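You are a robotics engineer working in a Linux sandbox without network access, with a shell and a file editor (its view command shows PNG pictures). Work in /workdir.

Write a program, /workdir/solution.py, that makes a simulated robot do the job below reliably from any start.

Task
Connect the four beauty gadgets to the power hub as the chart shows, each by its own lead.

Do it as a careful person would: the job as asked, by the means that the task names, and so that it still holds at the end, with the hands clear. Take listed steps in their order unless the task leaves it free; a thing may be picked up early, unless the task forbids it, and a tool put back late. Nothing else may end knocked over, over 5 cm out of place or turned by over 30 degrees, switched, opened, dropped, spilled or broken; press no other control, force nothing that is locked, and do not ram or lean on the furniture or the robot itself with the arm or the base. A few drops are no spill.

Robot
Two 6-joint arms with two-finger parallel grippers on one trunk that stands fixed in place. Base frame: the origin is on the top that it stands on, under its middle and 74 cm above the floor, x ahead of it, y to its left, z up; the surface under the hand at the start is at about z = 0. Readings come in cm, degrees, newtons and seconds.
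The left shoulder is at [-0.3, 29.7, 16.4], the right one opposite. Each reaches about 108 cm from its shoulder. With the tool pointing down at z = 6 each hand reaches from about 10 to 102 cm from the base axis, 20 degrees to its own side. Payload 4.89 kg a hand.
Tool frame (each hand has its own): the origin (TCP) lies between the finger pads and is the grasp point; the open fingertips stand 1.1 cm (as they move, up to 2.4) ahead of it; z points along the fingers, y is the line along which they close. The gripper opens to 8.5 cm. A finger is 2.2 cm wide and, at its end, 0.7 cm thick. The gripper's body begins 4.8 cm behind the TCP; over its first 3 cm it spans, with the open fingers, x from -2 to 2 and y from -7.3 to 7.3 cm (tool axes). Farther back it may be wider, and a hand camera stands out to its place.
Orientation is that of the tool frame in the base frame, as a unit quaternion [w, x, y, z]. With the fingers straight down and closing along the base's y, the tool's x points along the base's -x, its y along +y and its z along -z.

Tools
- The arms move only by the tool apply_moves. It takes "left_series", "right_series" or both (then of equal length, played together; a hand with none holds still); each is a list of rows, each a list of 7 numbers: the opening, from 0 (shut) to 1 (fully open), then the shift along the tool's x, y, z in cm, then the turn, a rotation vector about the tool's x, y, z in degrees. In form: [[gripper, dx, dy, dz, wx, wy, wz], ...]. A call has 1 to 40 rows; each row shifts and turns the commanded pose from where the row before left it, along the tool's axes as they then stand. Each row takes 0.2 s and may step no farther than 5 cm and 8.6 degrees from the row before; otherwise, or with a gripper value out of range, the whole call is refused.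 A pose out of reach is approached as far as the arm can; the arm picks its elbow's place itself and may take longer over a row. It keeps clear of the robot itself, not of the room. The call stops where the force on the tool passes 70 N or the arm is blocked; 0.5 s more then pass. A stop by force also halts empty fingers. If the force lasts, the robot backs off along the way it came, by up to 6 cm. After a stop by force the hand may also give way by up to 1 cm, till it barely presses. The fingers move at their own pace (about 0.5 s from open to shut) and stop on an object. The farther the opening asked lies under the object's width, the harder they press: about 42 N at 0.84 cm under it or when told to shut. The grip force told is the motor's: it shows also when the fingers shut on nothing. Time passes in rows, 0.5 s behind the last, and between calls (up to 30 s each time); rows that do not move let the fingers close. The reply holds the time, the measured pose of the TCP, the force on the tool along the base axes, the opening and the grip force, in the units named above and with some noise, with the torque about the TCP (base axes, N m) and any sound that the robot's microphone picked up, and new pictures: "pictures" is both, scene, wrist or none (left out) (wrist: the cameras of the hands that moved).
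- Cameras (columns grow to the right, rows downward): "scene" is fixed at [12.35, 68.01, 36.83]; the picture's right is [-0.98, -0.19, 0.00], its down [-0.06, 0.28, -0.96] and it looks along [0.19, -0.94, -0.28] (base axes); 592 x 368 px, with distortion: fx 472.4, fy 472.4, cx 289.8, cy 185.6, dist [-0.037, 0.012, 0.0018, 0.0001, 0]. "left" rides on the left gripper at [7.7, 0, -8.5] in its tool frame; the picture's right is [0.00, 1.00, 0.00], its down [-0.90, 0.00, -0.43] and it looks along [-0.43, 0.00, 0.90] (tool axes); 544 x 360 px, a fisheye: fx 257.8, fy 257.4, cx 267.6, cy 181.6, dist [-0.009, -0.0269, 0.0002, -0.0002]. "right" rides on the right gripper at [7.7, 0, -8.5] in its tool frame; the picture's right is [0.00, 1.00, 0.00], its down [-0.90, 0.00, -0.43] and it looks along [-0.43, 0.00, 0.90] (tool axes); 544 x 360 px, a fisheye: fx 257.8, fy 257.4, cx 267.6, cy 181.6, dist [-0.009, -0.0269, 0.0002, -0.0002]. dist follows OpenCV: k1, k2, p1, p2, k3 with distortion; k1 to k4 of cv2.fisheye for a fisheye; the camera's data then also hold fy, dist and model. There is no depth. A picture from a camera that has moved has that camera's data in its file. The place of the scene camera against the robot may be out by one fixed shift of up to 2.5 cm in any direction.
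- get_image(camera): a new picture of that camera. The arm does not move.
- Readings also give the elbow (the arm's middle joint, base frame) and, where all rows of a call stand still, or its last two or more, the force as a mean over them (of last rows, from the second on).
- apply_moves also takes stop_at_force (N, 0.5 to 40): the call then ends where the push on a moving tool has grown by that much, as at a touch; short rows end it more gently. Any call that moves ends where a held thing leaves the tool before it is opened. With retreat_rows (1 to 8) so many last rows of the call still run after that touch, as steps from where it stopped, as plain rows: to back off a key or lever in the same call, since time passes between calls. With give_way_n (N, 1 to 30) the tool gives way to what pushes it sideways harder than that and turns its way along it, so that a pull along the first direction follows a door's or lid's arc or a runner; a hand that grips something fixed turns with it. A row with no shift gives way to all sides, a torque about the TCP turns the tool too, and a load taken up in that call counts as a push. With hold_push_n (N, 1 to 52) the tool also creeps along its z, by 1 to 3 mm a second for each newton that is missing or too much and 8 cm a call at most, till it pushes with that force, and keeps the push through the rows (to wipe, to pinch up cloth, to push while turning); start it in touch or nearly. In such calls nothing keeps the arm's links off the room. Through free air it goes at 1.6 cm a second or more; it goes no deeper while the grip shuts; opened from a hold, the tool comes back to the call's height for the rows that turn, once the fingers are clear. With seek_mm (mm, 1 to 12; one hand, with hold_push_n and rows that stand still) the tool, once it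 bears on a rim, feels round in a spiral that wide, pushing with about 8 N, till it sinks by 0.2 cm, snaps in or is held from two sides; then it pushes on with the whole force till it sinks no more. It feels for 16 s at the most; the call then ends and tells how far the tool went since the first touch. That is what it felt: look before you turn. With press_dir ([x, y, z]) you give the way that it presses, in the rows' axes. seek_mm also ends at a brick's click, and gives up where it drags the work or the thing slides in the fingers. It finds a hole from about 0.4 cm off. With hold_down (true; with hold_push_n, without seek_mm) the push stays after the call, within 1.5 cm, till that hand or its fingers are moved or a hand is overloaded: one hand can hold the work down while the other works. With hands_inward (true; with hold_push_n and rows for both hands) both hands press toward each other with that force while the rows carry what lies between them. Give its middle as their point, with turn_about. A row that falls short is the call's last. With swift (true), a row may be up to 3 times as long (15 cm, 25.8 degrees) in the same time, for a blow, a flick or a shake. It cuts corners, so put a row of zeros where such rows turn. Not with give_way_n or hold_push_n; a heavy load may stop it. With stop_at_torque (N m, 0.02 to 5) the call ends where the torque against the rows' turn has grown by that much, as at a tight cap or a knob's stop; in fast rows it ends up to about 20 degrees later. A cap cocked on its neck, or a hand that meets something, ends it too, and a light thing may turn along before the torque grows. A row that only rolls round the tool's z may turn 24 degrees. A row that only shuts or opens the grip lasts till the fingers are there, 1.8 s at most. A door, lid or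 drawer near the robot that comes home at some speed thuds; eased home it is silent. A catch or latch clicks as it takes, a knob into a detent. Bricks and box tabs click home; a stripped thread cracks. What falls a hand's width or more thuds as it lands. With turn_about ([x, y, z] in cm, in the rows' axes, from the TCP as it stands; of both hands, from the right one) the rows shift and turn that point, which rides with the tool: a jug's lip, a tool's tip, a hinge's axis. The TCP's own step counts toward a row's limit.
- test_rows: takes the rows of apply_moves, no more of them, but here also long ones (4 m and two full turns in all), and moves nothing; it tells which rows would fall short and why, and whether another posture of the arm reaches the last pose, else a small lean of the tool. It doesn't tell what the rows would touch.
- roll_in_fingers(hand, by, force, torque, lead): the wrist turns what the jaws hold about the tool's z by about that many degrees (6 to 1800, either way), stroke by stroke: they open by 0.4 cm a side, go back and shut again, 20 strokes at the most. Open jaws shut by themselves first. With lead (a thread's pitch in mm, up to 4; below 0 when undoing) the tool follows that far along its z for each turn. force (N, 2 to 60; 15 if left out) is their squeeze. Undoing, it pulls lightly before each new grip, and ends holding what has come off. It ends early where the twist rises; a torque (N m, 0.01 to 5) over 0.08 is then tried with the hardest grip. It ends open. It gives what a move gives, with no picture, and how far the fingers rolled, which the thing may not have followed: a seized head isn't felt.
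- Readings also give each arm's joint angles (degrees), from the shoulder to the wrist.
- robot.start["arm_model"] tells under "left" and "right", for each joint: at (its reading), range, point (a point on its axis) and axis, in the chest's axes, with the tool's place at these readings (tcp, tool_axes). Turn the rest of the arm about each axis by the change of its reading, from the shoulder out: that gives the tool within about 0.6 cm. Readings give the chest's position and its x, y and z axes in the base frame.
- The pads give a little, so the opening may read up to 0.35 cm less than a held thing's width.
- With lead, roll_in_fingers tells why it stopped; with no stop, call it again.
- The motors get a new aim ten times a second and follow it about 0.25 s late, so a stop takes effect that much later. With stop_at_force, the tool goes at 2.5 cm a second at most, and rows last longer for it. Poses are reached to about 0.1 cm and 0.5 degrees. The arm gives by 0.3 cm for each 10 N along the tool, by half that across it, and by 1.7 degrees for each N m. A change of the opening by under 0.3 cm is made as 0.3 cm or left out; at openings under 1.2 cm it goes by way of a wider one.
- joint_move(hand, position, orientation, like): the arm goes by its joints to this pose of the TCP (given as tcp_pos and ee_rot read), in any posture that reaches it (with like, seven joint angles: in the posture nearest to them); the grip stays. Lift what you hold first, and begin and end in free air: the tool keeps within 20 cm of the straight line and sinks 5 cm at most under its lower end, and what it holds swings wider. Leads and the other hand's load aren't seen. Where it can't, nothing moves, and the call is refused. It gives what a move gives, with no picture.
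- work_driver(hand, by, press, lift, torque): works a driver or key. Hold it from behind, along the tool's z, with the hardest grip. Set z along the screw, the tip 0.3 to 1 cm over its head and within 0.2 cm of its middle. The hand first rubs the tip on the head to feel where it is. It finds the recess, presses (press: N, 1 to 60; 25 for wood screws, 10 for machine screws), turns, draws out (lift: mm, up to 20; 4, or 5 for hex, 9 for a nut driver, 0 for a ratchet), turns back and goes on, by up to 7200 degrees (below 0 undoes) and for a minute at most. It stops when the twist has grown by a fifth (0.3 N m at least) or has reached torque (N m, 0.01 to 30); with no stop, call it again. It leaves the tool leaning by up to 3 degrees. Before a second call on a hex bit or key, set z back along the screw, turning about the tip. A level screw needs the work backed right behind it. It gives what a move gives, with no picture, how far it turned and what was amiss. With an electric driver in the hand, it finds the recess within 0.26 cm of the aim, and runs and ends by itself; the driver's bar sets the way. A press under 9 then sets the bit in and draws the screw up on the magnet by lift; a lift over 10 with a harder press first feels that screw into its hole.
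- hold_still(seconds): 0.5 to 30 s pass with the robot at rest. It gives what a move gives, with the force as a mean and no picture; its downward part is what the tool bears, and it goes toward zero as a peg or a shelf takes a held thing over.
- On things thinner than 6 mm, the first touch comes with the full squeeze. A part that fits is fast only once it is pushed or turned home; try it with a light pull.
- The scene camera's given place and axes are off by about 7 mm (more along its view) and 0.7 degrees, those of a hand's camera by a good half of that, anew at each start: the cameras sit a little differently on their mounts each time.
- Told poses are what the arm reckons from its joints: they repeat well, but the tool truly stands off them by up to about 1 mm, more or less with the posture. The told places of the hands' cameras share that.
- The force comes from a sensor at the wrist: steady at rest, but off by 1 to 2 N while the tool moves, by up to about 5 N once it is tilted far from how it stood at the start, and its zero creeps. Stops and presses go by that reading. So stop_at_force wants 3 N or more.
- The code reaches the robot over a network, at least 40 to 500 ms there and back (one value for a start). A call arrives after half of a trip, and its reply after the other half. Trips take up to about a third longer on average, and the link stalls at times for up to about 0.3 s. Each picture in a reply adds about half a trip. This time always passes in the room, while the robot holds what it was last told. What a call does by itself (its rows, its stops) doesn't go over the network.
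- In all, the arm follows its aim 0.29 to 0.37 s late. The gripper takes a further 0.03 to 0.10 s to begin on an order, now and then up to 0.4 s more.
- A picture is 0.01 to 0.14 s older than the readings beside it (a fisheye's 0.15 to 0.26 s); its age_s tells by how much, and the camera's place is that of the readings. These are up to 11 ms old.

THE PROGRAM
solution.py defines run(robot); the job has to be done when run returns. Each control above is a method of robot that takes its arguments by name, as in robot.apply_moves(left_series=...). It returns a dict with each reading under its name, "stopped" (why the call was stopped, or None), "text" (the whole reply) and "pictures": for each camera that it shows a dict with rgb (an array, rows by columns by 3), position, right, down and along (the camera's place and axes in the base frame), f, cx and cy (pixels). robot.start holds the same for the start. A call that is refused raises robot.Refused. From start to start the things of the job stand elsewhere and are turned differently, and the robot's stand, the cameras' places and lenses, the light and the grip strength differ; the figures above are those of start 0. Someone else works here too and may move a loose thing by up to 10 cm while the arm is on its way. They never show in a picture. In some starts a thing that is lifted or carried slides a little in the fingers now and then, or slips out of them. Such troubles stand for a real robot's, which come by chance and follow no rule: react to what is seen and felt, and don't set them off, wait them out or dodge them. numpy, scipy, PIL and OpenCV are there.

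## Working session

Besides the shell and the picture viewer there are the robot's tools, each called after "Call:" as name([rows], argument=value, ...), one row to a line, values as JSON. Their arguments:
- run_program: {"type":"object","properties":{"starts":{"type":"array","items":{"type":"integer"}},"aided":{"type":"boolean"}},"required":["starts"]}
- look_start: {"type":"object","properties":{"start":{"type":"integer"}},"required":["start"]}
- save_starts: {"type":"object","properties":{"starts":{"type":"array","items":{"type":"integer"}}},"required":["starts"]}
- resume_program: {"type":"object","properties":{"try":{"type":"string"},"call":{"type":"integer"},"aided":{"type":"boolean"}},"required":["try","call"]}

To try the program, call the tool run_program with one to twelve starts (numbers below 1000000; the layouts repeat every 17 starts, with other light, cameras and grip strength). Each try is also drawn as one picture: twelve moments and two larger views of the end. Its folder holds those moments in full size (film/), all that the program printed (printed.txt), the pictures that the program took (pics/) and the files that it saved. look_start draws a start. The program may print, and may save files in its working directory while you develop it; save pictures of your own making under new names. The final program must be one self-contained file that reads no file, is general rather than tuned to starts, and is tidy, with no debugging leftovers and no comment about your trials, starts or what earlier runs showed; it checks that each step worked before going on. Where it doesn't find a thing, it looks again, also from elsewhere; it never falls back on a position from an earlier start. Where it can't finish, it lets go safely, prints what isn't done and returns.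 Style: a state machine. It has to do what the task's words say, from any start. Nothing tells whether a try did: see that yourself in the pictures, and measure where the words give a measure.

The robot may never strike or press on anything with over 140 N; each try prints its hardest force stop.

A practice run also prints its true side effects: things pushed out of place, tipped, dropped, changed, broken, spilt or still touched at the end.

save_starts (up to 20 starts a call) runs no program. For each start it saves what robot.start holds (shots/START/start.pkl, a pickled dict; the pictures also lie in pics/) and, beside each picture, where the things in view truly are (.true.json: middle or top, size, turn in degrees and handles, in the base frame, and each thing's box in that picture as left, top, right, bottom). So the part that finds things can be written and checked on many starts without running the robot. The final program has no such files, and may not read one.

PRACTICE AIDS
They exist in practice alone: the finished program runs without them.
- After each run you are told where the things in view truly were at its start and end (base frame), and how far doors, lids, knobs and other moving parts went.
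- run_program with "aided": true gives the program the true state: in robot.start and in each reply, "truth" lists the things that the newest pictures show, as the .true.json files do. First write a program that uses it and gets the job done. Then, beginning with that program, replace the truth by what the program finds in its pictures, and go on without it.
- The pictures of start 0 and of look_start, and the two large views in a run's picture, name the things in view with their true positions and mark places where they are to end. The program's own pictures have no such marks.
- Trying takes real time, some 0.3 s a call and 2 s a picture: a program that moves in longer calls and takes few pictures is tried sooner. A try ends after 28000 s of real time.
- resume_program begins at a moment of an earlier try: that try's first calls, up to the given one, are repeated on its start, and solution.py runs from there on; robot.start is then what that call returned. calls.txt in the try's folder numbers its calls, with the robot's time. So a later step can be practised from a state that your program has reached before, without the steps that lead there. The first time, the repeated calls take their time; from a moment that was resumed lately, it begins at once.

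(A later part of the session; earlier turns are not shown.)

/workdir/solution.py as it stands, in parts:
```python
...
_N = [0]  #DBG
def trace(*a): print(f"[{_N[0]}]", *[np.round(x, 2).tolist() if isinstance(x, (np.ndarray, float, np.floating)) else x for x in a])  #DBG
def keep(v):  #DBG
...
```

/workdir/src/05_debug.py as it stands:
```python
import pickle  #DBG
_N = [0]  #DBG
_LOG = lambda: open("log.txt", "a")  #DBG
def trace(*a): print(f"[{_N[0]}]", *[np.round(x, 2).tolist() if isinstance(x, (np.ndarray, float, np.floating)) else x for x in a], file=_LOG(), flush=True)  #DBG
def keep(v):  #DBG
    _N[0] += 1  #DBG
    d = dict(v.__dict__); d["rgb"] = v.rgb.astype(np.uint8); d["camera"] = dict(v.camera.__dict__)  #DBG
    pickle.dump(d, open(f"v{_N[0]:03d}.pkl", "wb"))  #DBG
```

Call:
run_program(starts=[1,3,5,6])

```text
start 1: the program ran to its end; ended at 341 s after 142 calls; force stops 0; side effects: none; picture: runs/011_start1/film.png
truly, at the start (base frame, cm): red lead middle [24.6, -6.0, 0.2]; red plug middle [33.0, -13.1, 0.6], turned -112.0 degrees; red plug middle [35.6, -6.9, 0.6], turned -112.0 degrees; blue lead middle [22.7, 7.1, 0.2]; blue plug middle [33.0, 10.8, 0.5], turned -88.0 degrees; blue plug middle [33.1, 4.0, 0.5], turned -88.0 degrees; black lead middle [24.8, -35.8, 0.2]; black plug middle [31.9, -44.3, 0.6], turned -122.0 degrees; black plug middle [35.6, -38.5, 0.6], turned -122.0 degrees; yellow lead middle [26.5, -23.0, 0.2]; yellow plug middle [37.5, -24.3, 0.5], turned -115.0 degrees; yellow plug middle [34.5, -30.4, 0.5], turned -115.0 degrees; brush washer middle [47.5, -43.0, 7.1], turned -90.0 degrees; nail drill middle [47.5, -4.8, 9.4], turned -90.0 degrees; lit mirror middle [47.5, 5.8, 10.5],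 turned -90.0 degrees; wax warmer middle [47.5, -32.4, 6.3], turned -90.0 degrees
truly, at the end (base frame, cm): red lead middle [31.8, -3.5, 1.3]; red plug middle [41.3, -13.1, 3.0], turned -91.0 degrees; red plug middle [41.3, 5.8, 3.0], turned -90.0 degrees; blue lead middle [22.7, 7.1, 0.2]; blue plug middle [33.0, 10.8, 0.5], turned -88.0 degrees; blue plug middle [33.1, 4.0, 0.5], turned -88.0 degrees; black lead middle [33.8, -11.2, 2.3]; black plug middle [41.3, -20.3, 3.0], turned -90.0 degrees; black plug middle [41.3, -4.8, 3.0], turned 90.0 degrees; yellow lead middle [31.8, -33.5, 1.5]; yellow plug middle [41.3, -23.9, 3.0], turned -90.0 degrees; yellow plug middle [41.1, -43.0, 3.0], turned -89.0 degrees; lit mirror middle [47.6, 5.8, 10.5], turned -90.0 degrees; nail drill middle [47.6, -4.8, 9.4], turned -90.0 degrees; power hub middle [47.6, -18.5, 3.1], turned -90.0 degrees; purple pyjama top middle [52.8, 24.8, 4.4], its own corners (two of the hem, then the upper outer ends) [[62.2, 25.6, 0.4], [51.8, 22.9, 0.2], [60.9, 37.6, 1.2], [59.7, 18.8, 0.1]], the middle of its top edge [41.8, 27.9, 0.4], 12% lying open
 0.0, 2.59]
[12] align w 1.17 mid 0.06 tip 0.03 pitch -0.67 fit 0.88 port [42.47, -13.08] [0.2, -0.01] 0.98
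[12]   push 0 0.18/6 0.51/8 0.94/9! 1.07/17! [0.02, 0.05] [2.32, 3.42]
[15] loose redl(37,-7,-7)s1.0w0.0 bluC(34,4,1)s1.0w0.0 blal(33,-45,-32)s1.0w0.0 blal(37,-39,-32)s1.0w0.0 yelA(36,-31,-23)s0.9w0.0 yelA(39,-25,-25)s0.9w0.0
[15] == the red lead in the lit mirror try 1
[17] plug [37.37, -6.82, 0.62] ypr [-8.0, -0.0, 10.0] fit 0.93 way 0.0 
[17] grasp True width 1.13 held [-1.44, -0.0, 2.57]
[18] align w 1.13 mid 0.07 tip 0.05 pitch -0.44 fit 0.78 port [42.44, 5.81] [0.13, -0.05] 0.94
[18]   push 0 0.18/6 0.45/10 0.65/17 1.09/16! 1.12/26! [0.02, 0.01] [-0.49, 5.79]
[21] loose blal(37,-39,-32)s1.0w0.0 blal(33,-45,-32)s1.0w0.0 yelA(36,-31,-24)s0.9w0.0 yelA(39,-25,-25)s0.9w0.0
[21] == the black lead in port 3 of the power hub try 1
[21] call None []
[23] plug [33.01, -44.95, 0.64] ypr [-32.0, -2.0, 54.0] fit 0.84 way 0.0 
[23] grasp True width 1.17 held [-1.5, -0.0, 2.58]
[24] align w 1.17 mid 0.01 tip -0.02 pitch -0.66 fit 0.89 port [42.49, -20.26] [-0.03, 0.01] 0.94
[24]   push 0 0.30/3 0.54/7 0.85/10 1.17/11! 1.17/20! [-0.0, 0.07] [0.46, 3.53]
[27] loose blal(37,-38,-38)s1.0w0.0 yelA(36,-31,-24)s0.9w0.0 yelA(38,-25,-25)s0.9w0.0
[27] == the black lead in the nail drill try 1
[29] plug [37.19, -38.01, 0.57] ypr [-38.0, -3.0, -15.0] fit 0.9 way 0.0 
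[29] grasp True width 1.17 held [-1.51, 0.0, 2.63]
[30] align w 1.17 mid -0.03 tip -0.05 pitch -0.41 fit 0.88 port [42.44, -4.8] [0.18, 0.03] 0.91
[30]   push 0 0.24/3 0.38/10 0.68/15 1.07/17! 1.20/23! [0.02, -0.02] [-0.69, 1.84]
[33] loose yelA(36,-31,-23)s0.9w0.0 yelA(39,-25,-25)s0.9w0.0
[33] == the yellow lead in port 4 of the power hub try 1
[35] plug [38.53, -24.78, 0.44] ypr [-25.0, 4.0, -3.0] fit 0.85 way -1.5 
[35] grasp True width 1.79 held [-1.39, -0.0, 2.66]
[36] align w 1.79 mid 0.03 tip -0.14 pitch -4.45 fit 0.91 port [42.54, -23.91] [0.03, -0.05] 0.94
[36]   push 0 0.11/6 0.33/10 0.72/13! 0.84/21! [0.01, 0.02] [1.67, 2.35]
[39] loose yelC(36,-31,-19)s0.8w0.0
[39] == the yellow lead in the brush washer try 1
[41] plug [35.81, -30.95, 0.37] ypr [-21.0, 2.0, -2.0] fit 0.82 way 0.0 
[41] grasp True width 1.4 held [-1.41, -0.0, 2.81]
[42] align w 1.4 mid 0.02 tip 0.03 pitch 0.24 fit 0.88 port [42.5, -43.01] [0.17, -0.09] 0.98
[42]   push 0 0.11/6 0.37/8 0.70/11! 0.69/19! [0.02, 0.02] [3.41, 0.95]
[45] loose
Not done: the blue lead in port 2 of the power hub
Not done: the blue lead in the wax warmer

start 3: the program ran to its end; ended at 950 s after 470 calls; force stops 0; side effects: none; picture: runs/011_start3/film.png
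truly, at the start (base frame, cm): red lead middle [26.8, -10.4, 0.3]; red plug middle [37.1, -14.5, 0.6], turned -94.0 degrees; red plug middle [37.6, -7.7, 0.6], turned -94.0 degrees; blue lead middle [20.5, 7.7, 0.2]; blue plug middle [28.5, 15.3, 0.5], turned -64.0 degrees; blue plug middle [31.4, 9.2, 0.5], turned -64.0 degrees; black lead middle [16.4, -25.7, 0.2]; black plug middle [26.8, -29.4, 0.6], turned -92.0 degrees; black plug middle [27.1, -22.6, 0.6], turned -92.0 degrees; yellow lead middle [20.1, -15.2, 0.2]; yellow plug middle [30.0, -10.2, 0.5], turned -81.0 degrees; yellow plug middle [30.9, -17.0, 0.5], turned -81.0 degrees; brush washer middle [47.5, -33.0, 7.1], turned -90.0 degrees; nail drill middle [47.5, 5.2, 9.4], turned -90.0 degrees; lit mirror middle [47.5, 15.8, 10.5], turned -90.0 degrees; wax warmer middle [47.5, -22.4, 6.3], turned -90.0 degrees
truly, at the end (base frame, cm): red lead middle [32.3, 3.5, 1.4]; red plug middle [41.1, -2.5, 2.9], turned -95.0 degrees; red plug middle [40.8, 15.2, 3.0], turned -84.0 degrees; blue lead middle [34.0, -10.9, 3.3]; blue plug middle [40.7, -6.1, 2.9], turned -95.0 degrees; blue plug middle [41.1, -22.3, 3.0], turned -92.0 degrees; black lead middle [34.2, -3.9, 3.1]; black plug middle [40.4, -9.7, 3.0], turned -95.0 degrees; black plug middle [41.2, 5.1, 2.9], turned 94.0 degrees; yellow lead middle [34.7, -18.3, 3.1]; yellow plug middle [40.0, -13.1, 3.0], turned -100.0 degrees; yellow plug middle [41.1, -33.0, 3.0], turned -96.0 degrees; brush washer middle [47.6, -33.2, 7.1], turned -90.0 degrees; wax warmer middle [47.6, -22.4, 6.3], turned -90.0 degrees; power hub middle [46.9, -8.4, 3.1], turned -95.0 degrees; nail drill middle [47.6, 5.1, 9.4], turned -90.0 degrees
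lal(43,-10,-5)s0.6w-1.5 yelA(43,-14,-9)s0.7w-1.0
[203] == the yellow lead in port 4 of the power hub try 3
[204] NO HOLD
[207] loose redl(43,16,6)s0.5w-1.5 redl(43,-2,-3)s0.4w0.0 bluA(44,-6,-6)s0.8w-1.5 blal(43,-10,-5)s0.5w-1.5 yelA(43,-14,-9)s0.7w0.0
[207] == the yellow lead in port 4 of the power hub try 4
[208] NO HOLD
[211] loose redl(44,16,5)s0.6w-2.0 redl(43,-2,-3)s0.4w0.0 bluA(44,-6,-5)s0.8w-1.5 blal(43,-10,-5)s0.5w-1.5 yelA(43,-14,-8)s0.7w0.0
[211] == the yellow lead in port 4 of the power hub try 5
[212] NO HOLD
[215] loose redl(44,16,6)s0.5w-2.0 redl(43,-2,-3)s0.4w0.0 bluA(44,-6,-4)s0.7w-1.5 blal(43,-10,-5)s0.5w-1.5 yelA(43,-14,-8)s0.7w-1.0
[215] == the yellow lead in port 4 of the power hub try 6
[216] NO HOLD
[219] loose redl(44,16,6)s0.6w-2.0 redl(43,-2,-3)s0.4w0.0 bluA(44,-6,-4)s0.8w-1.5 blal(43,-10,-5)s0.5w-1.0 yelA(43,-14,-8)s0.7w0.0
[219] == the yellow lead in port 4 of the power hub try 7
[220] NO HOLD
[223] loose redl(44,16,6)s0.6w-2.0 redl(43,-2,-3)s0.4w0.0 bluA(44,-6,-5)s0.7w-1.5 blal(43,-10,-5)s0.5w-1.5 yelA(43,-14,-8)s0.7w0.0
[223] == the red lead in the lit mirror try 6
[224] NO HOLD
[227] loose redl(43,16,6)s0.6w-1.5 redl(44,-2,-3)s0.5w0.0 bluA(44,-6,-4)s0.7w-1.5 blal(43,-10,-5)s0.6w-1.5 yelA(43,-14,-8)s0.6w-1.0
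[227] == the red lead in port 1 of the power hub try 6
[228] NO HOLD
[231] loose redl(43,16,6)s0.5w-1.5 redl(43,-2,-3)s0.5w0.0 bluA(44,-6,-5)s0.7w-1.5 blal(43,-10,-5)s0.5w-1.5 yelA(43,-14,-9)s0.7w-1.5
[231] == the blue lead in port 2 of the power hub try 7
[232] GONE
[235] loose redl(43,16,6)s0.6w-2.0 redl(43,-2,-3)s0.4w0.0 bluA(43,-6,-5)s0.7w-1.5 blal(43,-10,-5)s0.5w-1.5 yelA(43,-14,-8)s0.7w-1.5
[235] == the black lead in port 3 of the power hub try 7
[236] NO HOLD
[239] loose redl(44,16,6)s0.7w-2.0 redl(44,-2,-4)s0.5w0.0 bluA(44,-6,-4)s0.6w-1.5 blal(43,-10,-5)s0.6w-1.5 yelA(43,-14,-8)s0.6w-1.0
[239] == the red lead in the lit mirror try 7
[240] NO HOLD
[243] loose redl(44,16,6)s0.6w-2.0 redl(43,-2,-3)s0.4w0.0 bluA(44,-6,-6)s0.8w-1.5 blal(43,-10,-5)s0.6w-1.5 yelA(43,-14,-9)s0.7w-1.5
[243] == the red lead in port 1 of the power hub try 7
[244] NO HOLD
[247] loose redl(44,16,6)s0.7w-2.0 redl(44,-2,-3)s0.5w0.0 bluA(44,-6,-4)s0.7w-1.5 blal(43,-10,-5)s0.5w-1.5 yelA(43,-14,-8)s0.6w-1.5
Not done: the red lead in port 1 of the power hub
Not done: the red lead in the lit mirror
Not done: the blue lead in port 2 of the power hub
Not done: the black lead in port 3 of the power hub
Not done: the yellow lead in port 4 of the power hub

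start 5: the program ran to its end; ended at 494 s after 213 calls; force stops 0; side effects: none; picture: runs/011_start5/film.png
truly, at the start (base frame, cm): red lead middle [24.8, -1.1, 0.2]; red plug middle [34.4, -6.4, 0.6], turned -101.0 degrees; red plug middle [35.7, 0.3, 0.6], turned -101.0 degrees; blue lead middle [15.5, 4.3, 0.3]; blue plug middle [26.7, 7.1, 0.5], turned -94.0 degrees; blue plug middle [25.2, -0.2, 0.5], turned -92.0 degrees; black lead middle [21.3, -24.3, 0.3]; black plug middle [30.7, -30.7, 0.6], turned -109.0 degrees; black plug middle [31.9, -24.0, 0.6], turned -107.0 degrees; yellow lead middle [19.6, -16.8, 0.3]; yellow plug middle [30.1, -12.2, 0.5], turned -82.0 degrees; yellow plug middle [29.7, -18.6, 0.5], turned -79.0 degrees; lit mirror middle [47.5, 15.8, 10.5], turned -90.0 degrees; nail drill middle [47.5, 5.2, 9.4], turned -90.0 degrees; brush washer middle [47.5, -33.0, 7.1], turned -90.0 degrees; purple pyjama top middle [52.8, 34.7, 4.4], its own corners (two of the hem, then the upper outer ends) [[62.2, 35.5, 0.4], [51.8, 32.9, 0.2], [60.9, 47.6, 1.2], [59.7, 28.8, 0.1]], the middle of its top edge [41.8, 37.9, 0.4], 12% lying open
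truly, at the end (base frame, cm): red lead middle [31.7, 6.2, 1.4]; red plug middle [41.3, -3.1, 3.0], turned -91.0 degrees; red plug middle [41.3, 15.8, 3.0], turned -90.0 degrees; blue lead middle [35.6, -17.0, 2.0]; blue plug middle [41.2, -6.7, 3.0], turned -90.0 degrees; blue plug middle [41.1, -22.4, 3.1], turned -90.0 degrees; black lead middle [33.2, -2.8, 2.2]; black plug middle [41.3, -10.3, 3.0], turned -90.0 degrees; black plug middle [41.3, 5.2, 3.0], turned 91.0 degrees; yellow lead middle [34.0, -21.9, 1.8]; yellow plug middle [40.7, -12.6, 1.0], turned -133.0 degrees; yellow plug middle [41.1, -33.0, 3.0], turned -90.0 degrees; lit mirror middle [47.6, 15.8, 10.5], turned -90.0 degrees; nail drill middle [47.6, 5.2, 9.4], turned -90.0 degrees; power hub middle [47.6, -8.5, 3.1], turned -90.0 degrees; purple pyjama top middle [52.8, 34.7, 4.4], its own corners (two of the hem, then the upper outer ends) [[62.2, 35.5, 0.4], [51.8, 32.9, 0.2], [60.9, 47.6, 1.2], [59.7, 28.8, 0.1]], the middle of its top edge [41.8, 37.9, 0.4], 12% lying open
9w2.0 bluA(29,9,-0)s0.6w-3.5 yelC(31,-14,-89)s0.5w2.5 yelA(33,-13,-75)s0.4w-3.0
[38] == the yellow lead in the brush washer try 1
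[40] plug [30.88, -14.3, 0.38] ypr [-89.0, 3.0, 5.0] fit 0.67 way 2.5 
[40] grasp True width 1.4 held [-1.39, -0.0, 2.72]
[41] align w 1.4 mid -0.07 tip -0.05 pitch 0.55 fit 0.69 port [42.52, -32.98] [0.18, 0.01] 0.95
[41]   push 0 0.13/7 0.32/12 0.73/14! 0.75/21! [-0.02, 0.04] [2.27, 0.98]
[44] loose bluC(30,6,11)s0.9w2.5 bluA(29,8,-2)s0.6w-3.5 yelA(42,-14,-50)s0.8w2.0
[44] == the yellow lead in port 4 of the power hub try 1
[45] NO HOLD
[48] loose bluC(30,6,10)s0.9w2.5 bluA(29,8,-1)s0.5w-3.5 yelA(42,-14,-51)s0.7w2.0
[48] == the yellow lead in port 4 of the power hub try 2
[49] NO HOLD
[52] loose bluC(30,6,10)s0.9w2.5 bluA(29,9,0)s0.5w-3.5 yelA(42,-14,-49)s0.7w2.0
[52] == the yellow lead in port 4 of the power hub try 3
[53] NO HOLD
[56] loose bluC(30,6,11)s0.9w2.5 bluA(29,8,-2)s0.5w-3.5 yelA(42,-14,-50)s0.7w2.0
[56] == the blue lead in the wax warmer try 2
[57] OTHER KIND
[58] plug [30.08, 5.88, 0.15] ypr [10.0, -1.0, 108.0] fit 0.76 way 2.5 
[58] grasp True width 1.4 held [-1.37, 0.0, 2.72]
[61] loose bluC(30,6,12)s0.9w0.0 bluA(27,9,-6)s0.3w-1.0 yelA(42,-14,-50)s0.8w2.0
[61] == the blue lead in port 2 of the power hub try 1
[63] plug [27.54, 9.0, 0.37] ypr [-5.0, 3.0, 4.0] fit 0.73 way -1.5 
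[63] grasp True width 1.79 held [-1.43, -0.0, 2.73]
[64] align w 1.79 mid -0.02 tip -0.11 pitch -2.28 fit 0.92 port [42.57, -6.74] [0.11, -0.06] 0.93
[64]   push 0 0.22/6 0.45/13 0.79/16! 0.91/22! [-0.01, 0.06] [1.31, 2.56]
[67] loose bluC(28,7,88)s1.0wNone yelA(42,-14,-50)s0.8w2.5
[67] == the yellow lead in port 4 of the power hub try 4
[68] NO HOLD
[71] loose bluC(28,7,86)s1.0wNone yelA(42,-13,-49)s0.8w2.0
[71] == the blue lead in the wax warmer try 3
[73] plug [28.23, 7.32, 0.43] ypr [86.0, 1.0, -1.0] fit 0.85 way None 
[73] grasp True width 1.4 held [-1.43, 0.0, 2.77]
[74] align w 1.4 mid -0.0 tip -0.01 pitch 0.04 fit 0.86 port [42.53, -22.4] [0.22, -0.06] 0.97
[74]   push 0 0.12/9 0.34/14 0.74/17! 0.75/25! [-0.01, 0.02] [-0.36, 2.41]
[77] loose yelA(42,-13,-51)s0.8w2.0
[77] == the yellow lead in port 4 of the power hub try 5
[78] NO HOLD
[81] loose yelA(42,-13,-49)s0.8w2.0
[81] == the yellow lead in port 4 of the power hub try 6
[82] NO HOLD
[85] loose yelA(42,-13,-50)s0.7w2.0
[85] == the yellow lead in port 4 of the power hub try 7
[86] NO HOLD
[89] loose yelA(42,-13,-48)s0.7w2.5
Not done: the yellow lead in port 4 of the power hub

start 6: the program ran to its end; ended at 1589 s after 688 calls; force stops 2, the hardest at 91 N; side effects: none; picture: runs/011_start6/film.png
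truly, at the start (base frame, cm): red lead middle [21.2, -2.8, 0.2]; red plug middle [31.3, -7.3, 0.6], turned -96.0 degrees; red plug middle [32.0, -0.5, 0.6], turned -96.0 degrees; blue lead middle [26.7, 19.9, 0.2]; blue plug middle [37.7, 21.3, 0.5], turned -101.0 degrees; blue plug middle [36.3, 14.6, 0.5], turned -101.0 degrees; black lead middle [23.2, -34.4, 0.2]; black plug middle [34.2, -33.4, 0.6], turned -67.0 degrees; black plug middle [31.5, -27.2, 0.6], turned -67.0 degrees; yellow lead middle [21.9, -15.0, 0.2]; yellow plug middle [33.0, -15.4, 0.5], turned -110.0 degrees; yellow plug middle [30.5, -21.7, 0.5], turned -110.0 degrees; brush washer middle [47.5, -33.0, 7.1], turned -90.0 degrees; lit mirror middle [47.5, 15.8, 10.5], turned -90.0 degrees; nail drill middle [47.5, 5.2, 9.4], turned -90.0 degrees; wax warmer middle [47.5, -22.4, 6.3], turned -90.0 degrees
truly, at the end (base frame, cm): red lead middle [35.3, -0.9, 2.4]; red plug middle [31.3, -13.1, 0.8], turned -111.0 degrees; red plug middle [40.8, 15.3, 2.9], turned -84.0 degrees; blue lead middle [31.1, -14.6, 2.1]; blue plug middle [40.5, -7.0, 3.0], turned -89.0 degrees; blue plug middle [37.6, -21.4, 3.0], turned -104.0 degrees; black lead middle [31.9, -16.6, 1.7]; black plug middle [40.5, -10.6, 2.9], turned -90.0 degrees; black plug middle [35.5, -16.0, 1.0], turned 136.0 degrees; yellow lead middle [35.8, -16.3, 1.7]; yellow plug middle [37.3, -22.4, 0.9], turned 47.0 degrees; yellow plug middle [40.9, -8.9, 0.5], turned 15.0 degrees; lit mirror middle [47.3, 15.8, 10.5], turned -86.0 degrees; nail drill middle [47.5, 5.2, 9.4], turned -90.0 degrees; power hub middle [46.9, -8.8, 3.1], turned -90.0 degrees; purple pyjama top middle [52.8, 34.8, 4.4], its own corners (two of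 the hem, then the upper outer ends) [[62.2, 35.6, 0.4], [51.8, 32.9, 0.2], [60.9, 47.6, 1.2], [59.7, 28.8, 0.1]], the middle of its top edge [41.8, 37.9, 0.4], 12% lying open
C(30,-19,-116)s0.3w4.5
[308] == the blue lead in the wax warmer try 5
[309] GONE
[312] loose redl(31,-12,125)s0.8w5.0 bluA(40,-21,-15)s0.7w3.0 bluA(43,-7,3)s0.2w1.5 blal(36,-15,62)s1.0wNone blal(43,-11,1)s0.4w-2.5 yelC(40,-8,107)s0.5w4.5 yelA(34,-13,51)s0.3wNone
[312] == the blue lead in port 2 of the power hub try 7
[313] NO HOLD
[316] loose redl(31,-12,124)s0.9w5.0 bluA(40,-21,-13)s0.8w2.5 bluA(43,-7,0)s0.2w1.5 blal(36,-15,62)s1.0wNone blal(43,-11,2)s0.3w-2.5 yelC(40,-8,105)s0.4w4.5 yelA(36,-22,150)s0.2w-4.0
[316] == the yellow lead in the brush washer try 7
[317] NO HOLD
[320] loose redl(31,-12,124)s0.9w5.0 bluA(40,-21,-16)s0.8w3.0 bluC(28,-19,-177)s0.2wNone blal(36,-15,62)s0.9wNone blal(7,-47,-78)s0.6w0.0 yelA(38,-23,-59)s0.4w4.0 yelC(33,-14,-162)s0.3wNone
[320] == the yellow lead in port 4 of the power hub try 7
[321] GONE
[324] loose redl(31,-12,125)s0.8w5.0 bluA(40,-21,-16)s0.8w3.0 bluA(43,-7,0)s0.4w1.5 blal(36,-15,62)s1.0wNone blal(43,-11,1)s0.4w1.5 yelC(31,-18,-117)s0.3wNone yelC(40,-8,105)s0.4w4.5
[324] == the blue lead in the wax warmer try 6
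[325] OTHER KIND
[326] plug [39.05, -21.84, 2.77] ypr [-14.0, -1.0, 12.0] fit 0.61 way 4.0 
[326] call stopped in row 3 (left hand): the force on the tool changed by as much as was asked; the commanded pose now lies on the row's line, as far along as the tool got []
[326] grasp False width 0.0 held [-0.22, -0.0, 5.6]
[329] loose redl(31,-12,124)s0.9w5.0 bluA(40,-21,-13)s0.7w2.5 bluA(43,-7,0)s0.5w1.5 blal(36,-15,63)s0.9wNone blal(42,-11,2)s0.3w-2.5 yelC(40,-8,106)s0.4w4.5 yelA(30,-19,-115)s0.2w5.0
[329] == the blue lead in the wax warmer try 7
[330] OTHER KIND
[331] plug [38.97, -21.77, 2.89] ypr [-14.0, -0.0, 12.0] fit 0.6 way 4.0 
[331] call stopped in row 3 (left hand): the force on the tool changed by as much as was asked; the commanded pose now lies on the row's line, as far along as the tool got []
[331] grasp False width 0.0 held [-0.2, -0.0, 5.41]
[334] loose redl(31,-12,124)s0.9w5.0 bluA(40,-21,-14)s0.7w2.5 bluA(43,-7,1)s0.6w1.0 blal(36,-15,63)s0.9wNone blal(7,-47,-80)s0.6w0.0 yelA(38,-24,-60)s0.5w4.0 yelC(33,-14,-157)s0.4wNone
Not done: the red lead in port 1 of the power hub
Not done: the red lead in the lit mirror
Not done: the blue lead in port 2 of the power hub
Not done: the blue lead in the wax warmer
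Not done: the black lead in port 3 of the power hub
Not done: the black lead in the nail drill
Not done: the yellow lead in port 4 of the power hub
Not done: the yellow lead in the brush washer
```

```bash
cd /workdir
python3 - <<'E'
s=open('src/05_debug.py').read()
s=s.replace('for x in a])  #DBG','for x in a], file=_LOG(), flush=True)  #DBG').replace('_N = [0]  #DBG','_N = [0]  #DBG\n_LOG = lambda: open("log.txt", "a")  #DBG')
open('src/05_debug.py','w').write(s)
E
sed -n 7,8p runs/011_start1/printed.txt | cut -c1-200; echo; grep -n -m3 UNSEATED runs/011_start3/printed.txt; awk 'NR>6' runs/011_start3/printed.txt | grep -v loose | head -62 | cut -c1-165
```

```text
[9] loose redl(34,-14,-22)s1.0w0.0 redl(37,-7,-22)s1.0w0.0 bluC(34,4,2)s0.9w0.0 blal(33,-45,-32)s1.0w0.0 blal(37,-39,-32)s1.0w0.0 yelA(36,-31,-23)s0.9w0.0 yelA(38,-25,-25)s0.9w0.0
[9] == the red lead in port 1 of the power hub try 1

39:[39] UNSEATED the red lead in port 1 of the power hub
42:[40] UNSEATED the red lead in the lit mirror
84:[75] UNSEATED the blue lead in port 2 of the power hub
[9] == the red lead in the lit mirror try 1
[11] plug [38.87, -7.76, 0.64] ypr [-4.0, -1.0, -1.0] fit 0.92 way 0.0 
[11] grasp True width 1.12 held [-1.43, 0.0, 2.68]
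[12] align w 1.12 mid 0.06 tip 0.06 pitch 0.07 fit 0.84 port [42.5, 15.82] [0.02, -0.02] 0.97
[12]   push 0 0.20/6 0.40/11 0.60/15 1.04/16! 1.25/22! [-0.02, -0.08] [0.87, 2.1]
[15] == the red lead in port 1 of the power hub try 1
[17] plug [35.89, -14.32, 0.59] ypr [-47.0, -1.0, 7.0] fit 0.89 way 0.0 
[17] grasp True width 1.16 held [-1.46, -0.0, 2.6]
[18] align w 1.16 mid 0.01 tip 0.01 pitch 0.11 fit 0.74 port [42.46, -3.08] [0.01, 0.03] 0.97
[18]   push 0 0.28/4 0.57/7 0.99/7! 1.12/13! [0.03, -0.02] [0.71, 1.6]
[21] == the yellow lead in port 4 of the power hub try 1
[23] plug [32.28, -4.97, 0.41] ypr [22.0, 0.0, 3.0] fit 0.86 way 0.0 
[23] grasp True width 1.8 held [-1.49, 0.0, 2.69]
[24] align w 1.8 mid -0.04 tip -0.12 pitch -2.06 fit 0.95 port [42.5, -13.89] [0.07, -0.01] 0.98
[24]   push 0 0.24/4 0.43/9 0.84/10 1.01/15! 1.01/26! [0.01, 0.03] [0.4, 3.79]
[27] == the yellow lead in the brush washer try 1
[29] plug [32.28, -16.73, 0.42] ypr [9.0, 0.0, -2.0] fit 0.8 way 0.0 
[29] grasp True width 1.4 held [-1.41, 0.0, 2.75]
[30] align w 1.4 mid 0.0 tip 0.03 pitch 0.88 fit 0.92 port [42.53, -32.98] [0.06, 0.02] 0.96
[30]   push 0 0.06/8 0.20/13 0.64/15! 0.72/21! [-0.04, 0.04] [3.22, 1.57]
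[33] == the blue lead in the wax warmer try 1
[35] plug [32.6, 9.78, 0.42] ypr [26.0, 2.0, 2.0] fit 0.82 way 0.0 
[35] grasp True width 1.4 held [-1.38, 0.0, 2.75]
[35] call stopped in row 10 (left hand): the force on the tool changed by as much as was asked; the commanded pose now lies on the row's line, as far along as the to
[35] PUT DOWN [32.77, -22.38, 2.92] on edge False
[38]    seated the red lead in port 1 of the power hub 0.65 [-1.09, -0.54, 0.01] 2.6
[39]    seated the red lead in port 1 of the power hub 0.85 [-1.19, -0.58, 0.01] 3.37
[39] UNSEATED the red lead in port 1 of the power hub
[39]    seated the red lead in the lit mirror 0.96 [-0.62, -0.41, 0.02] 6.96
[40]    seated the red lead in the lit mirror 0.92 [-0.57, -0.45, 0.02] 6.51
[40] UNSEATED the red lead in the lit mirror
[40]    seated the yellow lead in port 4 of the power hub 0.93 [-0.33, -0.48, 0.0] 3.62
[43] power hub ([42.02, -8.99, 2.96], -0.3, 1.67)
[43] lit mirror None
[43] nail drill ([42.43, 5.23, 2.96], 0.0, 1.95)
[43] wax warmer ([42.43, -22.38, 2.96], -0.9, 1.88)
[43] brush washer None
[46]    seated the yellow lead in port 4 of the power hub 0.9 [-0.27, -0.5, 0.0] 4.53
[46] == the blue lead in port 2 of the power hub try 1
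[48] plug [27.57, -1.26, 0.36] ypr [60.0, 2.0, 0.0] fit 0.89 way -1.5 
[48] grasp True width 1.8 held [-1.44, -0.0, 2.66]
[49] align w 1.8 mid -0.02 tip -0.09 pitch -1.74 fit 0.91 port [41.77, -7.18] [-0.26, 0.01] 0.94
[49]   push 0 0.18/5 0.38/11 0.68/15 0.91/19 1.57/14! 1.70/20! [0.42, 0.01] [5.79, 1.38]
[52] == the blue lead in the wax warmer try 2
[54] plug [34.81, -22.76, 0.59] ypr [-23.0, 5.0, -6.0] fit 0.86 way 0.0 
[54] grasp True width 1.4 held [-1.43, -0.0, 2.58]
[55] align w 1.4 mid -0.05 tip -0.11 pitch -1.68 fit 0.88 port [42.45, -22.38] [0.02, -0.01] 0.97
[55]   push 0 0.06/10 0.51/10 0.81/11! 0.82/22! [-0.04, 0.11] [2.49, 2.41]
[58] == the black lead in port 3 of the power hub try 1
[60] plug [28.1, -29.39, 0.64] ypr [-2.0, 0.0, -12.0] fit 0.87 way 0.0 
[60] grasp True width 1.16 held [-1.55, 0.0, 2.59]
[61] align w 1.16 mid -0.0 tip -0.0 pitch -0.05 fit 0.84 port [42.6, -10.29] [0.85, 0.49] 0.56
[61]   push 0 0.17/7 0.44/11 0.58/17 1.01/17! 1.30/21! [-0.06, 0.05] [1.71, 3.99]
[64]    seated the black lead in port 3 of the power hub 0.89 [-0.46, 0.04, 0.01] -0.36
[64] == the black lead in the nail drill try 1
[66] plug [28.99, -22.75, 0.59] ypr [-2.0, -0.0, -0.0] fit 0.85 way 0.5 
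[66] call stopped in row 6 (left hand): the force on the tool changed by as much as was asked; the commanded pose now lies on the row's line, as far along as the too
[66] grasp False width 0.0 held [-0.78, 0.0, 3.35]
[69]    seated the black lead in port 3 of the power hub 0.92 [-0.47, 0.05, 0.01] -0.0
[69] == the black lead in the nail drill try 2
[71] plug [29.06, -24.35, 0.63] ypr [-43.0, -0.0, -0.0] fit 0.81 way 1.0 
[71] grasp True width 1.12 held [-1.38, 0.0, 2.66]
```

```bash
cd /workdir && awk 'NR>6' runs/011_start5/printed.txt | head -34 | cut -c1-190 | grep -v -e push -e align; echo; awk 'NR>6' runs/011_start6/printed.txt | head -60 | cut -c1-175 | grep -v -e align
```

```text
[9] loose redl(36,-7,-10)s1.0w0.0 redl(37,-0,-12)s1.0w0.0 bluA(28,7,-3)s0.9w0.0 bluA(27,-0,-2)s1.0w0.0 blal(32,-31,-19)s1.0w0.0 blal(33,-24,-17)s0.9w0.0 yelA(31,-12,8)s0.9w0.0 yelC(31,-18,11
[9] == the red lead in port 1 of the power hub try 1
[11] plug [35.69, -6.7, 0.68] ypr [-11.0, -1.0, 9.0] fit 0.93 way 0.0 
[11] grasp True width 1.15 held [-1.43, 0.0, 2.59]
[15] loose redl(37,0,-29)s1.0w0.0 bluA(28,7,-3)s0.9w0.0 bluC(27,-0,-1)s0.9w0.0 blal(32,-31,-20)s1.0w0.0 blal(33,-24,-17)s1.0w0.0 yelA(31,-12,7)s0.9w0.0 yelA(31,-18,11)s0.9w0.0
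[15] == the red lead in the lit mirror try 1
[17] plug [37.58, 0.01, 0.69] ypr [-29.0, -2.0, 12.0] fit 0.95 way -0.5 
[17] grasp True width 1.13 held [-1.4, -0.0, 2.53]
[21] loose bluA(30,6,10)s0.6w3.0 bluA(29,7,-10)s0.4w-3.5 blal(32,-31,-19)s1.0w0.0 blal(33,-24,-17)s0.9w0.0 yelA(31,-12,7)s0.9w0.0 yelA(31,-18,10)s0.9w0.0
[21] == the black lead in port 3 of the power hub try 1
[23] plug [31.98, -31.07, 0.58] ypr [-19.0, 1.0, 12.0] fit 0.91 way 0.0 
[23] grasp True width 1.13 held [-1.4, -0.0, 2.6]
[27] loose bluC(30,6,11)s0.7w3.0 bluA(29,8,-8)s0.4w-3.5 blal(33,-23,-9)s1.0w0.0 yelA(31,-12,9)s0.8w1.5 yelC(31,-18,4)s0.9w0.0
[27] == the black lead in the nail drill try 1
[29] plug [33.46, -22.9, 0.61] ypr [-9.0, -1.0, -1.0] fit 0.91 way 0.0 
[29] grasp True width 1.13 held [-1.47, -0.0, 2.62]
[33] loose bluC(30,6,11)s0.6w3.0 bluA(29,7,-10)s0.4w-3.5 yelA(31,-14,-90)s0.4w2.5 yelC(29,-3,110)s0.4w0.0
[33] == the blue lead in the wax warmer try 1
[34] OTHER KIND
[35] plug [29.72, 5.8, 0.21] ypr [11.0, -3.0, 108.0] fit 0.72 way 3.0 
[35] call stopped in row 6 (left hand): the force on the tool changed by as much as was asked; the commanded pose now lies on the row's line, as far along as the tool got []
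[35] grasp False width 0.0 held [1.63, 0.0, 2.3]
[38] loose bluC(30,6,10)s0.9w2.0 bluA(29,9,-0)s0.6w-3.5 yelC(31,-14,-89)s0.5w2.5 yelA(33,-13,-75)s0.4w-3.0
[38] == the yellow lead in the brush washer try 1
[40] plug [30.88, -14.3, 0.38] ypr [-89.0, 3.0, 5.0] fit 0.67 way 2.5 
[40] grasp True width 1.4 held [-1.39, -0.0, 2.72]

[9] loose redl(33,-7,-6)s1.0w0.0 redl(33,-1,-5)s0.9w0.0 bluC(38,14,-10)s0.8w0.0 blal(33,-27,23)s1.0w0.0 blal(35,-33,23)s1.0w0.0 yelA(34,-16,-20)s0.9w0.0 yelC(32,-22,-18)s0.8w0
[9] == the red lead in port 1 of the power hub try 1
[11] plug [32.59, -7.39, 0.6] ypr [-6.0, -2.0, 3.0] fit 0.92 way 0.0 
[11] grasp True width 1.16 held [-1.43, -0.0, 2.61]
[12]   push 0 0.25/5 0.50/9 0.65/17 0.81/23 1.12/24 1.51/26 1.50/36 1.51/47 1.51/56 [-0.05, -0.01] [1.1, 5.65]
[13] PUT DOWN [31.94, -3.24, 2.92] on edge False
[13] call stopped in row 11 (left hand): the force on the tool changed by as much as was asked; the commanded pose now lies on the row's line, as far along as the tool got []
[16] loose redl(33,-3,4)s1.0w0.0 redl(36,1,1)s1.0w0.0 bluC(38,14,-9)s0.9w0.0 blal(33,-27,23)s1.0w0.0 blal(35,-33,23)s1.0w0.0 yelA(34,-16,-20)s0.9w0.0 yelC(32,-22,-18)s0.8w0.0
[16] == the red lead in the lit mirror try 1
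[18] plug [35.66, 1.09, 0.54] ypr [1.0, -2.0, 0.0] fit 0.85 way 0.0 
[18] grasp True width 1.16 held [-1.46, -0.0, 2.57]
[19]   push 0 0.35/3 0.55/9 0.77/12 1.15/13! 1.28/22! [0.0, -0.03] [-0.76, 3.18]
[22] loose redl(33,-4,-46)s0.9w0.0 bluC(38,14,-12)s0.8w-4.5 blal(33,-27,23)s0.9w0.0 blal(35,-33,23)s1.0w0.0 yelA(34,-16,-20)s0.9w0.0 yelA(32,-22,-17)s0.8w0.0
[22] == the red lead in port 1 of the power hub try 2
[24] plug [33.59, -3.97, 0.63] ypr [-46.0, -3.0, -2.0] fit 0.94 way 0.0 
[24] grasp True width 1.16 held [-1.46, -0.0, 2.6]
[25]   push 0 0.21/4 0.59/7 0.96/6 1.29/8 1.49/15 1.63/21 1.84/25 2.20/27 2.40/34 2.39/45 2.40/55 [0.14, -0.04] [-2.17, 5.11]
[26] PUT DOWN [32.05, -3.24, 2.92] on edge False
[26] call stopped in row 11 (left hand): the force on the tool changed by as much as was asked; the commanded pose now lies on the row's line, as far along as the tool got []
[29] loose redl(33,-4,-48)s1.0w0.0 bluC(38,14,-11)s0.9w-4.5 blal(33,-27,23)s1.0w0.0 blal(35,-33,23)s1.0w0.0 yelA(34,-16,-20)s0.9w0.0 yelC(32,-22,-16)s0.8w0.0
[29] == the yellow lead in port 4 of the power hub try 1
[31] plug [34.14, -15.77, 0.39] ypr [-20.0, 4.0, 0.0] fit 0.83 way 0.0 
[31] grasp True width 1.8 held [-1.42, -0.0, 2.66]
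[32]   push 0 0.18/4 0.53/7 0.74/11 1.04/15! 1.06/24! [-0.06, 0.05] [0.54, 2.54]
[35] loose redl(33,-4,-48)s0.9w0.0 bluC(38,14,-10)s0.8w-4.5 blal(33,-27,23)s0.9w0.0 blal(35,-33,23)s0.9w0.0 yelC(32,-22,-19)s0.8w0.0
[35] == the yellow lead in the brush washer try 1
[37] plug [31.83, -22.2, 0.46] ypr [-21.0, 2.0, -0.0] fit 0.82 way 0.0 
[37] grasp True width 1.4 held [-1.41, -0.0, 2.71]
[38]   push 0 0.16/6 0.39/9 0.74/11! 0.75/20! [0.02, 0.01] [1.58, 1.79]
[41] loose redl(33,-4,-48)s0.9w0.0 bluC(38,14,-10)s0.8w-4.5 blal(35,-33,24)s0.9w-1.0 blal(33,-27,23)s0.8w0.5
[41] == the blue lead in the wax warmer try 1
[43] plug [37.61, 14.37, 0.46] ypr [-11.0, 0.0, -6.0] fit 0.72 way -4.5 
[43] grasp True width 1.4 held [-1.48, -0.0, 2.68]
[43] call stopped in row 12 (left hand): the force on the tool changed by as much as was asked; the commanded pose now lies on the row's line, as far along as the tool got []
[43] PUT DOWN [32.73, -22.31, 2.92] on edge False
[43] call stopped in row 6 (left hand): the force on the tool passed its limit at 91 N (the readings are from after the stop); the commanded pose is now the measured one ['hea
[46]    seated the red lead in the lit mirror 0.94 [-0.63, -0.41, 0.02] 7.48
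[47]    seated the red lead in the lit mirror 0.92 [-0.67, -0.43, 0.02] 7.25
[47] UNSEATED the red lead in the lit mirror
[50] power hub ([42.03, -8.73, 2.96], 2.7, 1.8)
[50] lit mirror None
[50] nail drill ([42.3, 5.26, 2.96], -0.3, 1.83)
[50] wax warmer ([42.44, -22.3, 2.96], 0.1, 1.89)
[50] brush washer None
[53] loose redl(31,-13,-144)s0.9w0.0 redl(43,16,7)s0.4w0.0 bluA(37,18,54)s1.0w0.0 bluC(35,-12,-53)s0.4w1.5 blal(35,-33,23)s0.9w-1.0 blal(33,-27,24)s0.8w0.5
[53] == the blue lead in port 2 of the power hub try 1
[55] plug [36.98, 17.94, 0.43] ypr [54.0, 1.0, -2.0] fit 0.85 way 0.0 
[55] call stopped in row 4 (left hand): the force on the tool changed by as much as was asked; the commanded pose now lies on the row's line, as far along as the tool got []
[55] grasp False width 0.0 held [-1.16, 0.0, 3.91]
[58] loose redl(30,-13,-142)s1.0w0.0 redl(43,16,9)s0.3w0.0 bluA(37,18,54)s0.9w0.0 bluC(35,-12,-52)s0.6w0.5 blal(35,-33,24)s0.9w-1.0 blal(33,-27,24)s0.8w0.5
[58] == the black lead in port 3 of the power hub try 1
[60] plug [35.39, -32.88, 0.56] ypr [23.0, -2.0, -3.0] fit 0.95 way -1.0 
[60] grasp True width 1.16 held [-1.41, 0.0, 2.55]
```

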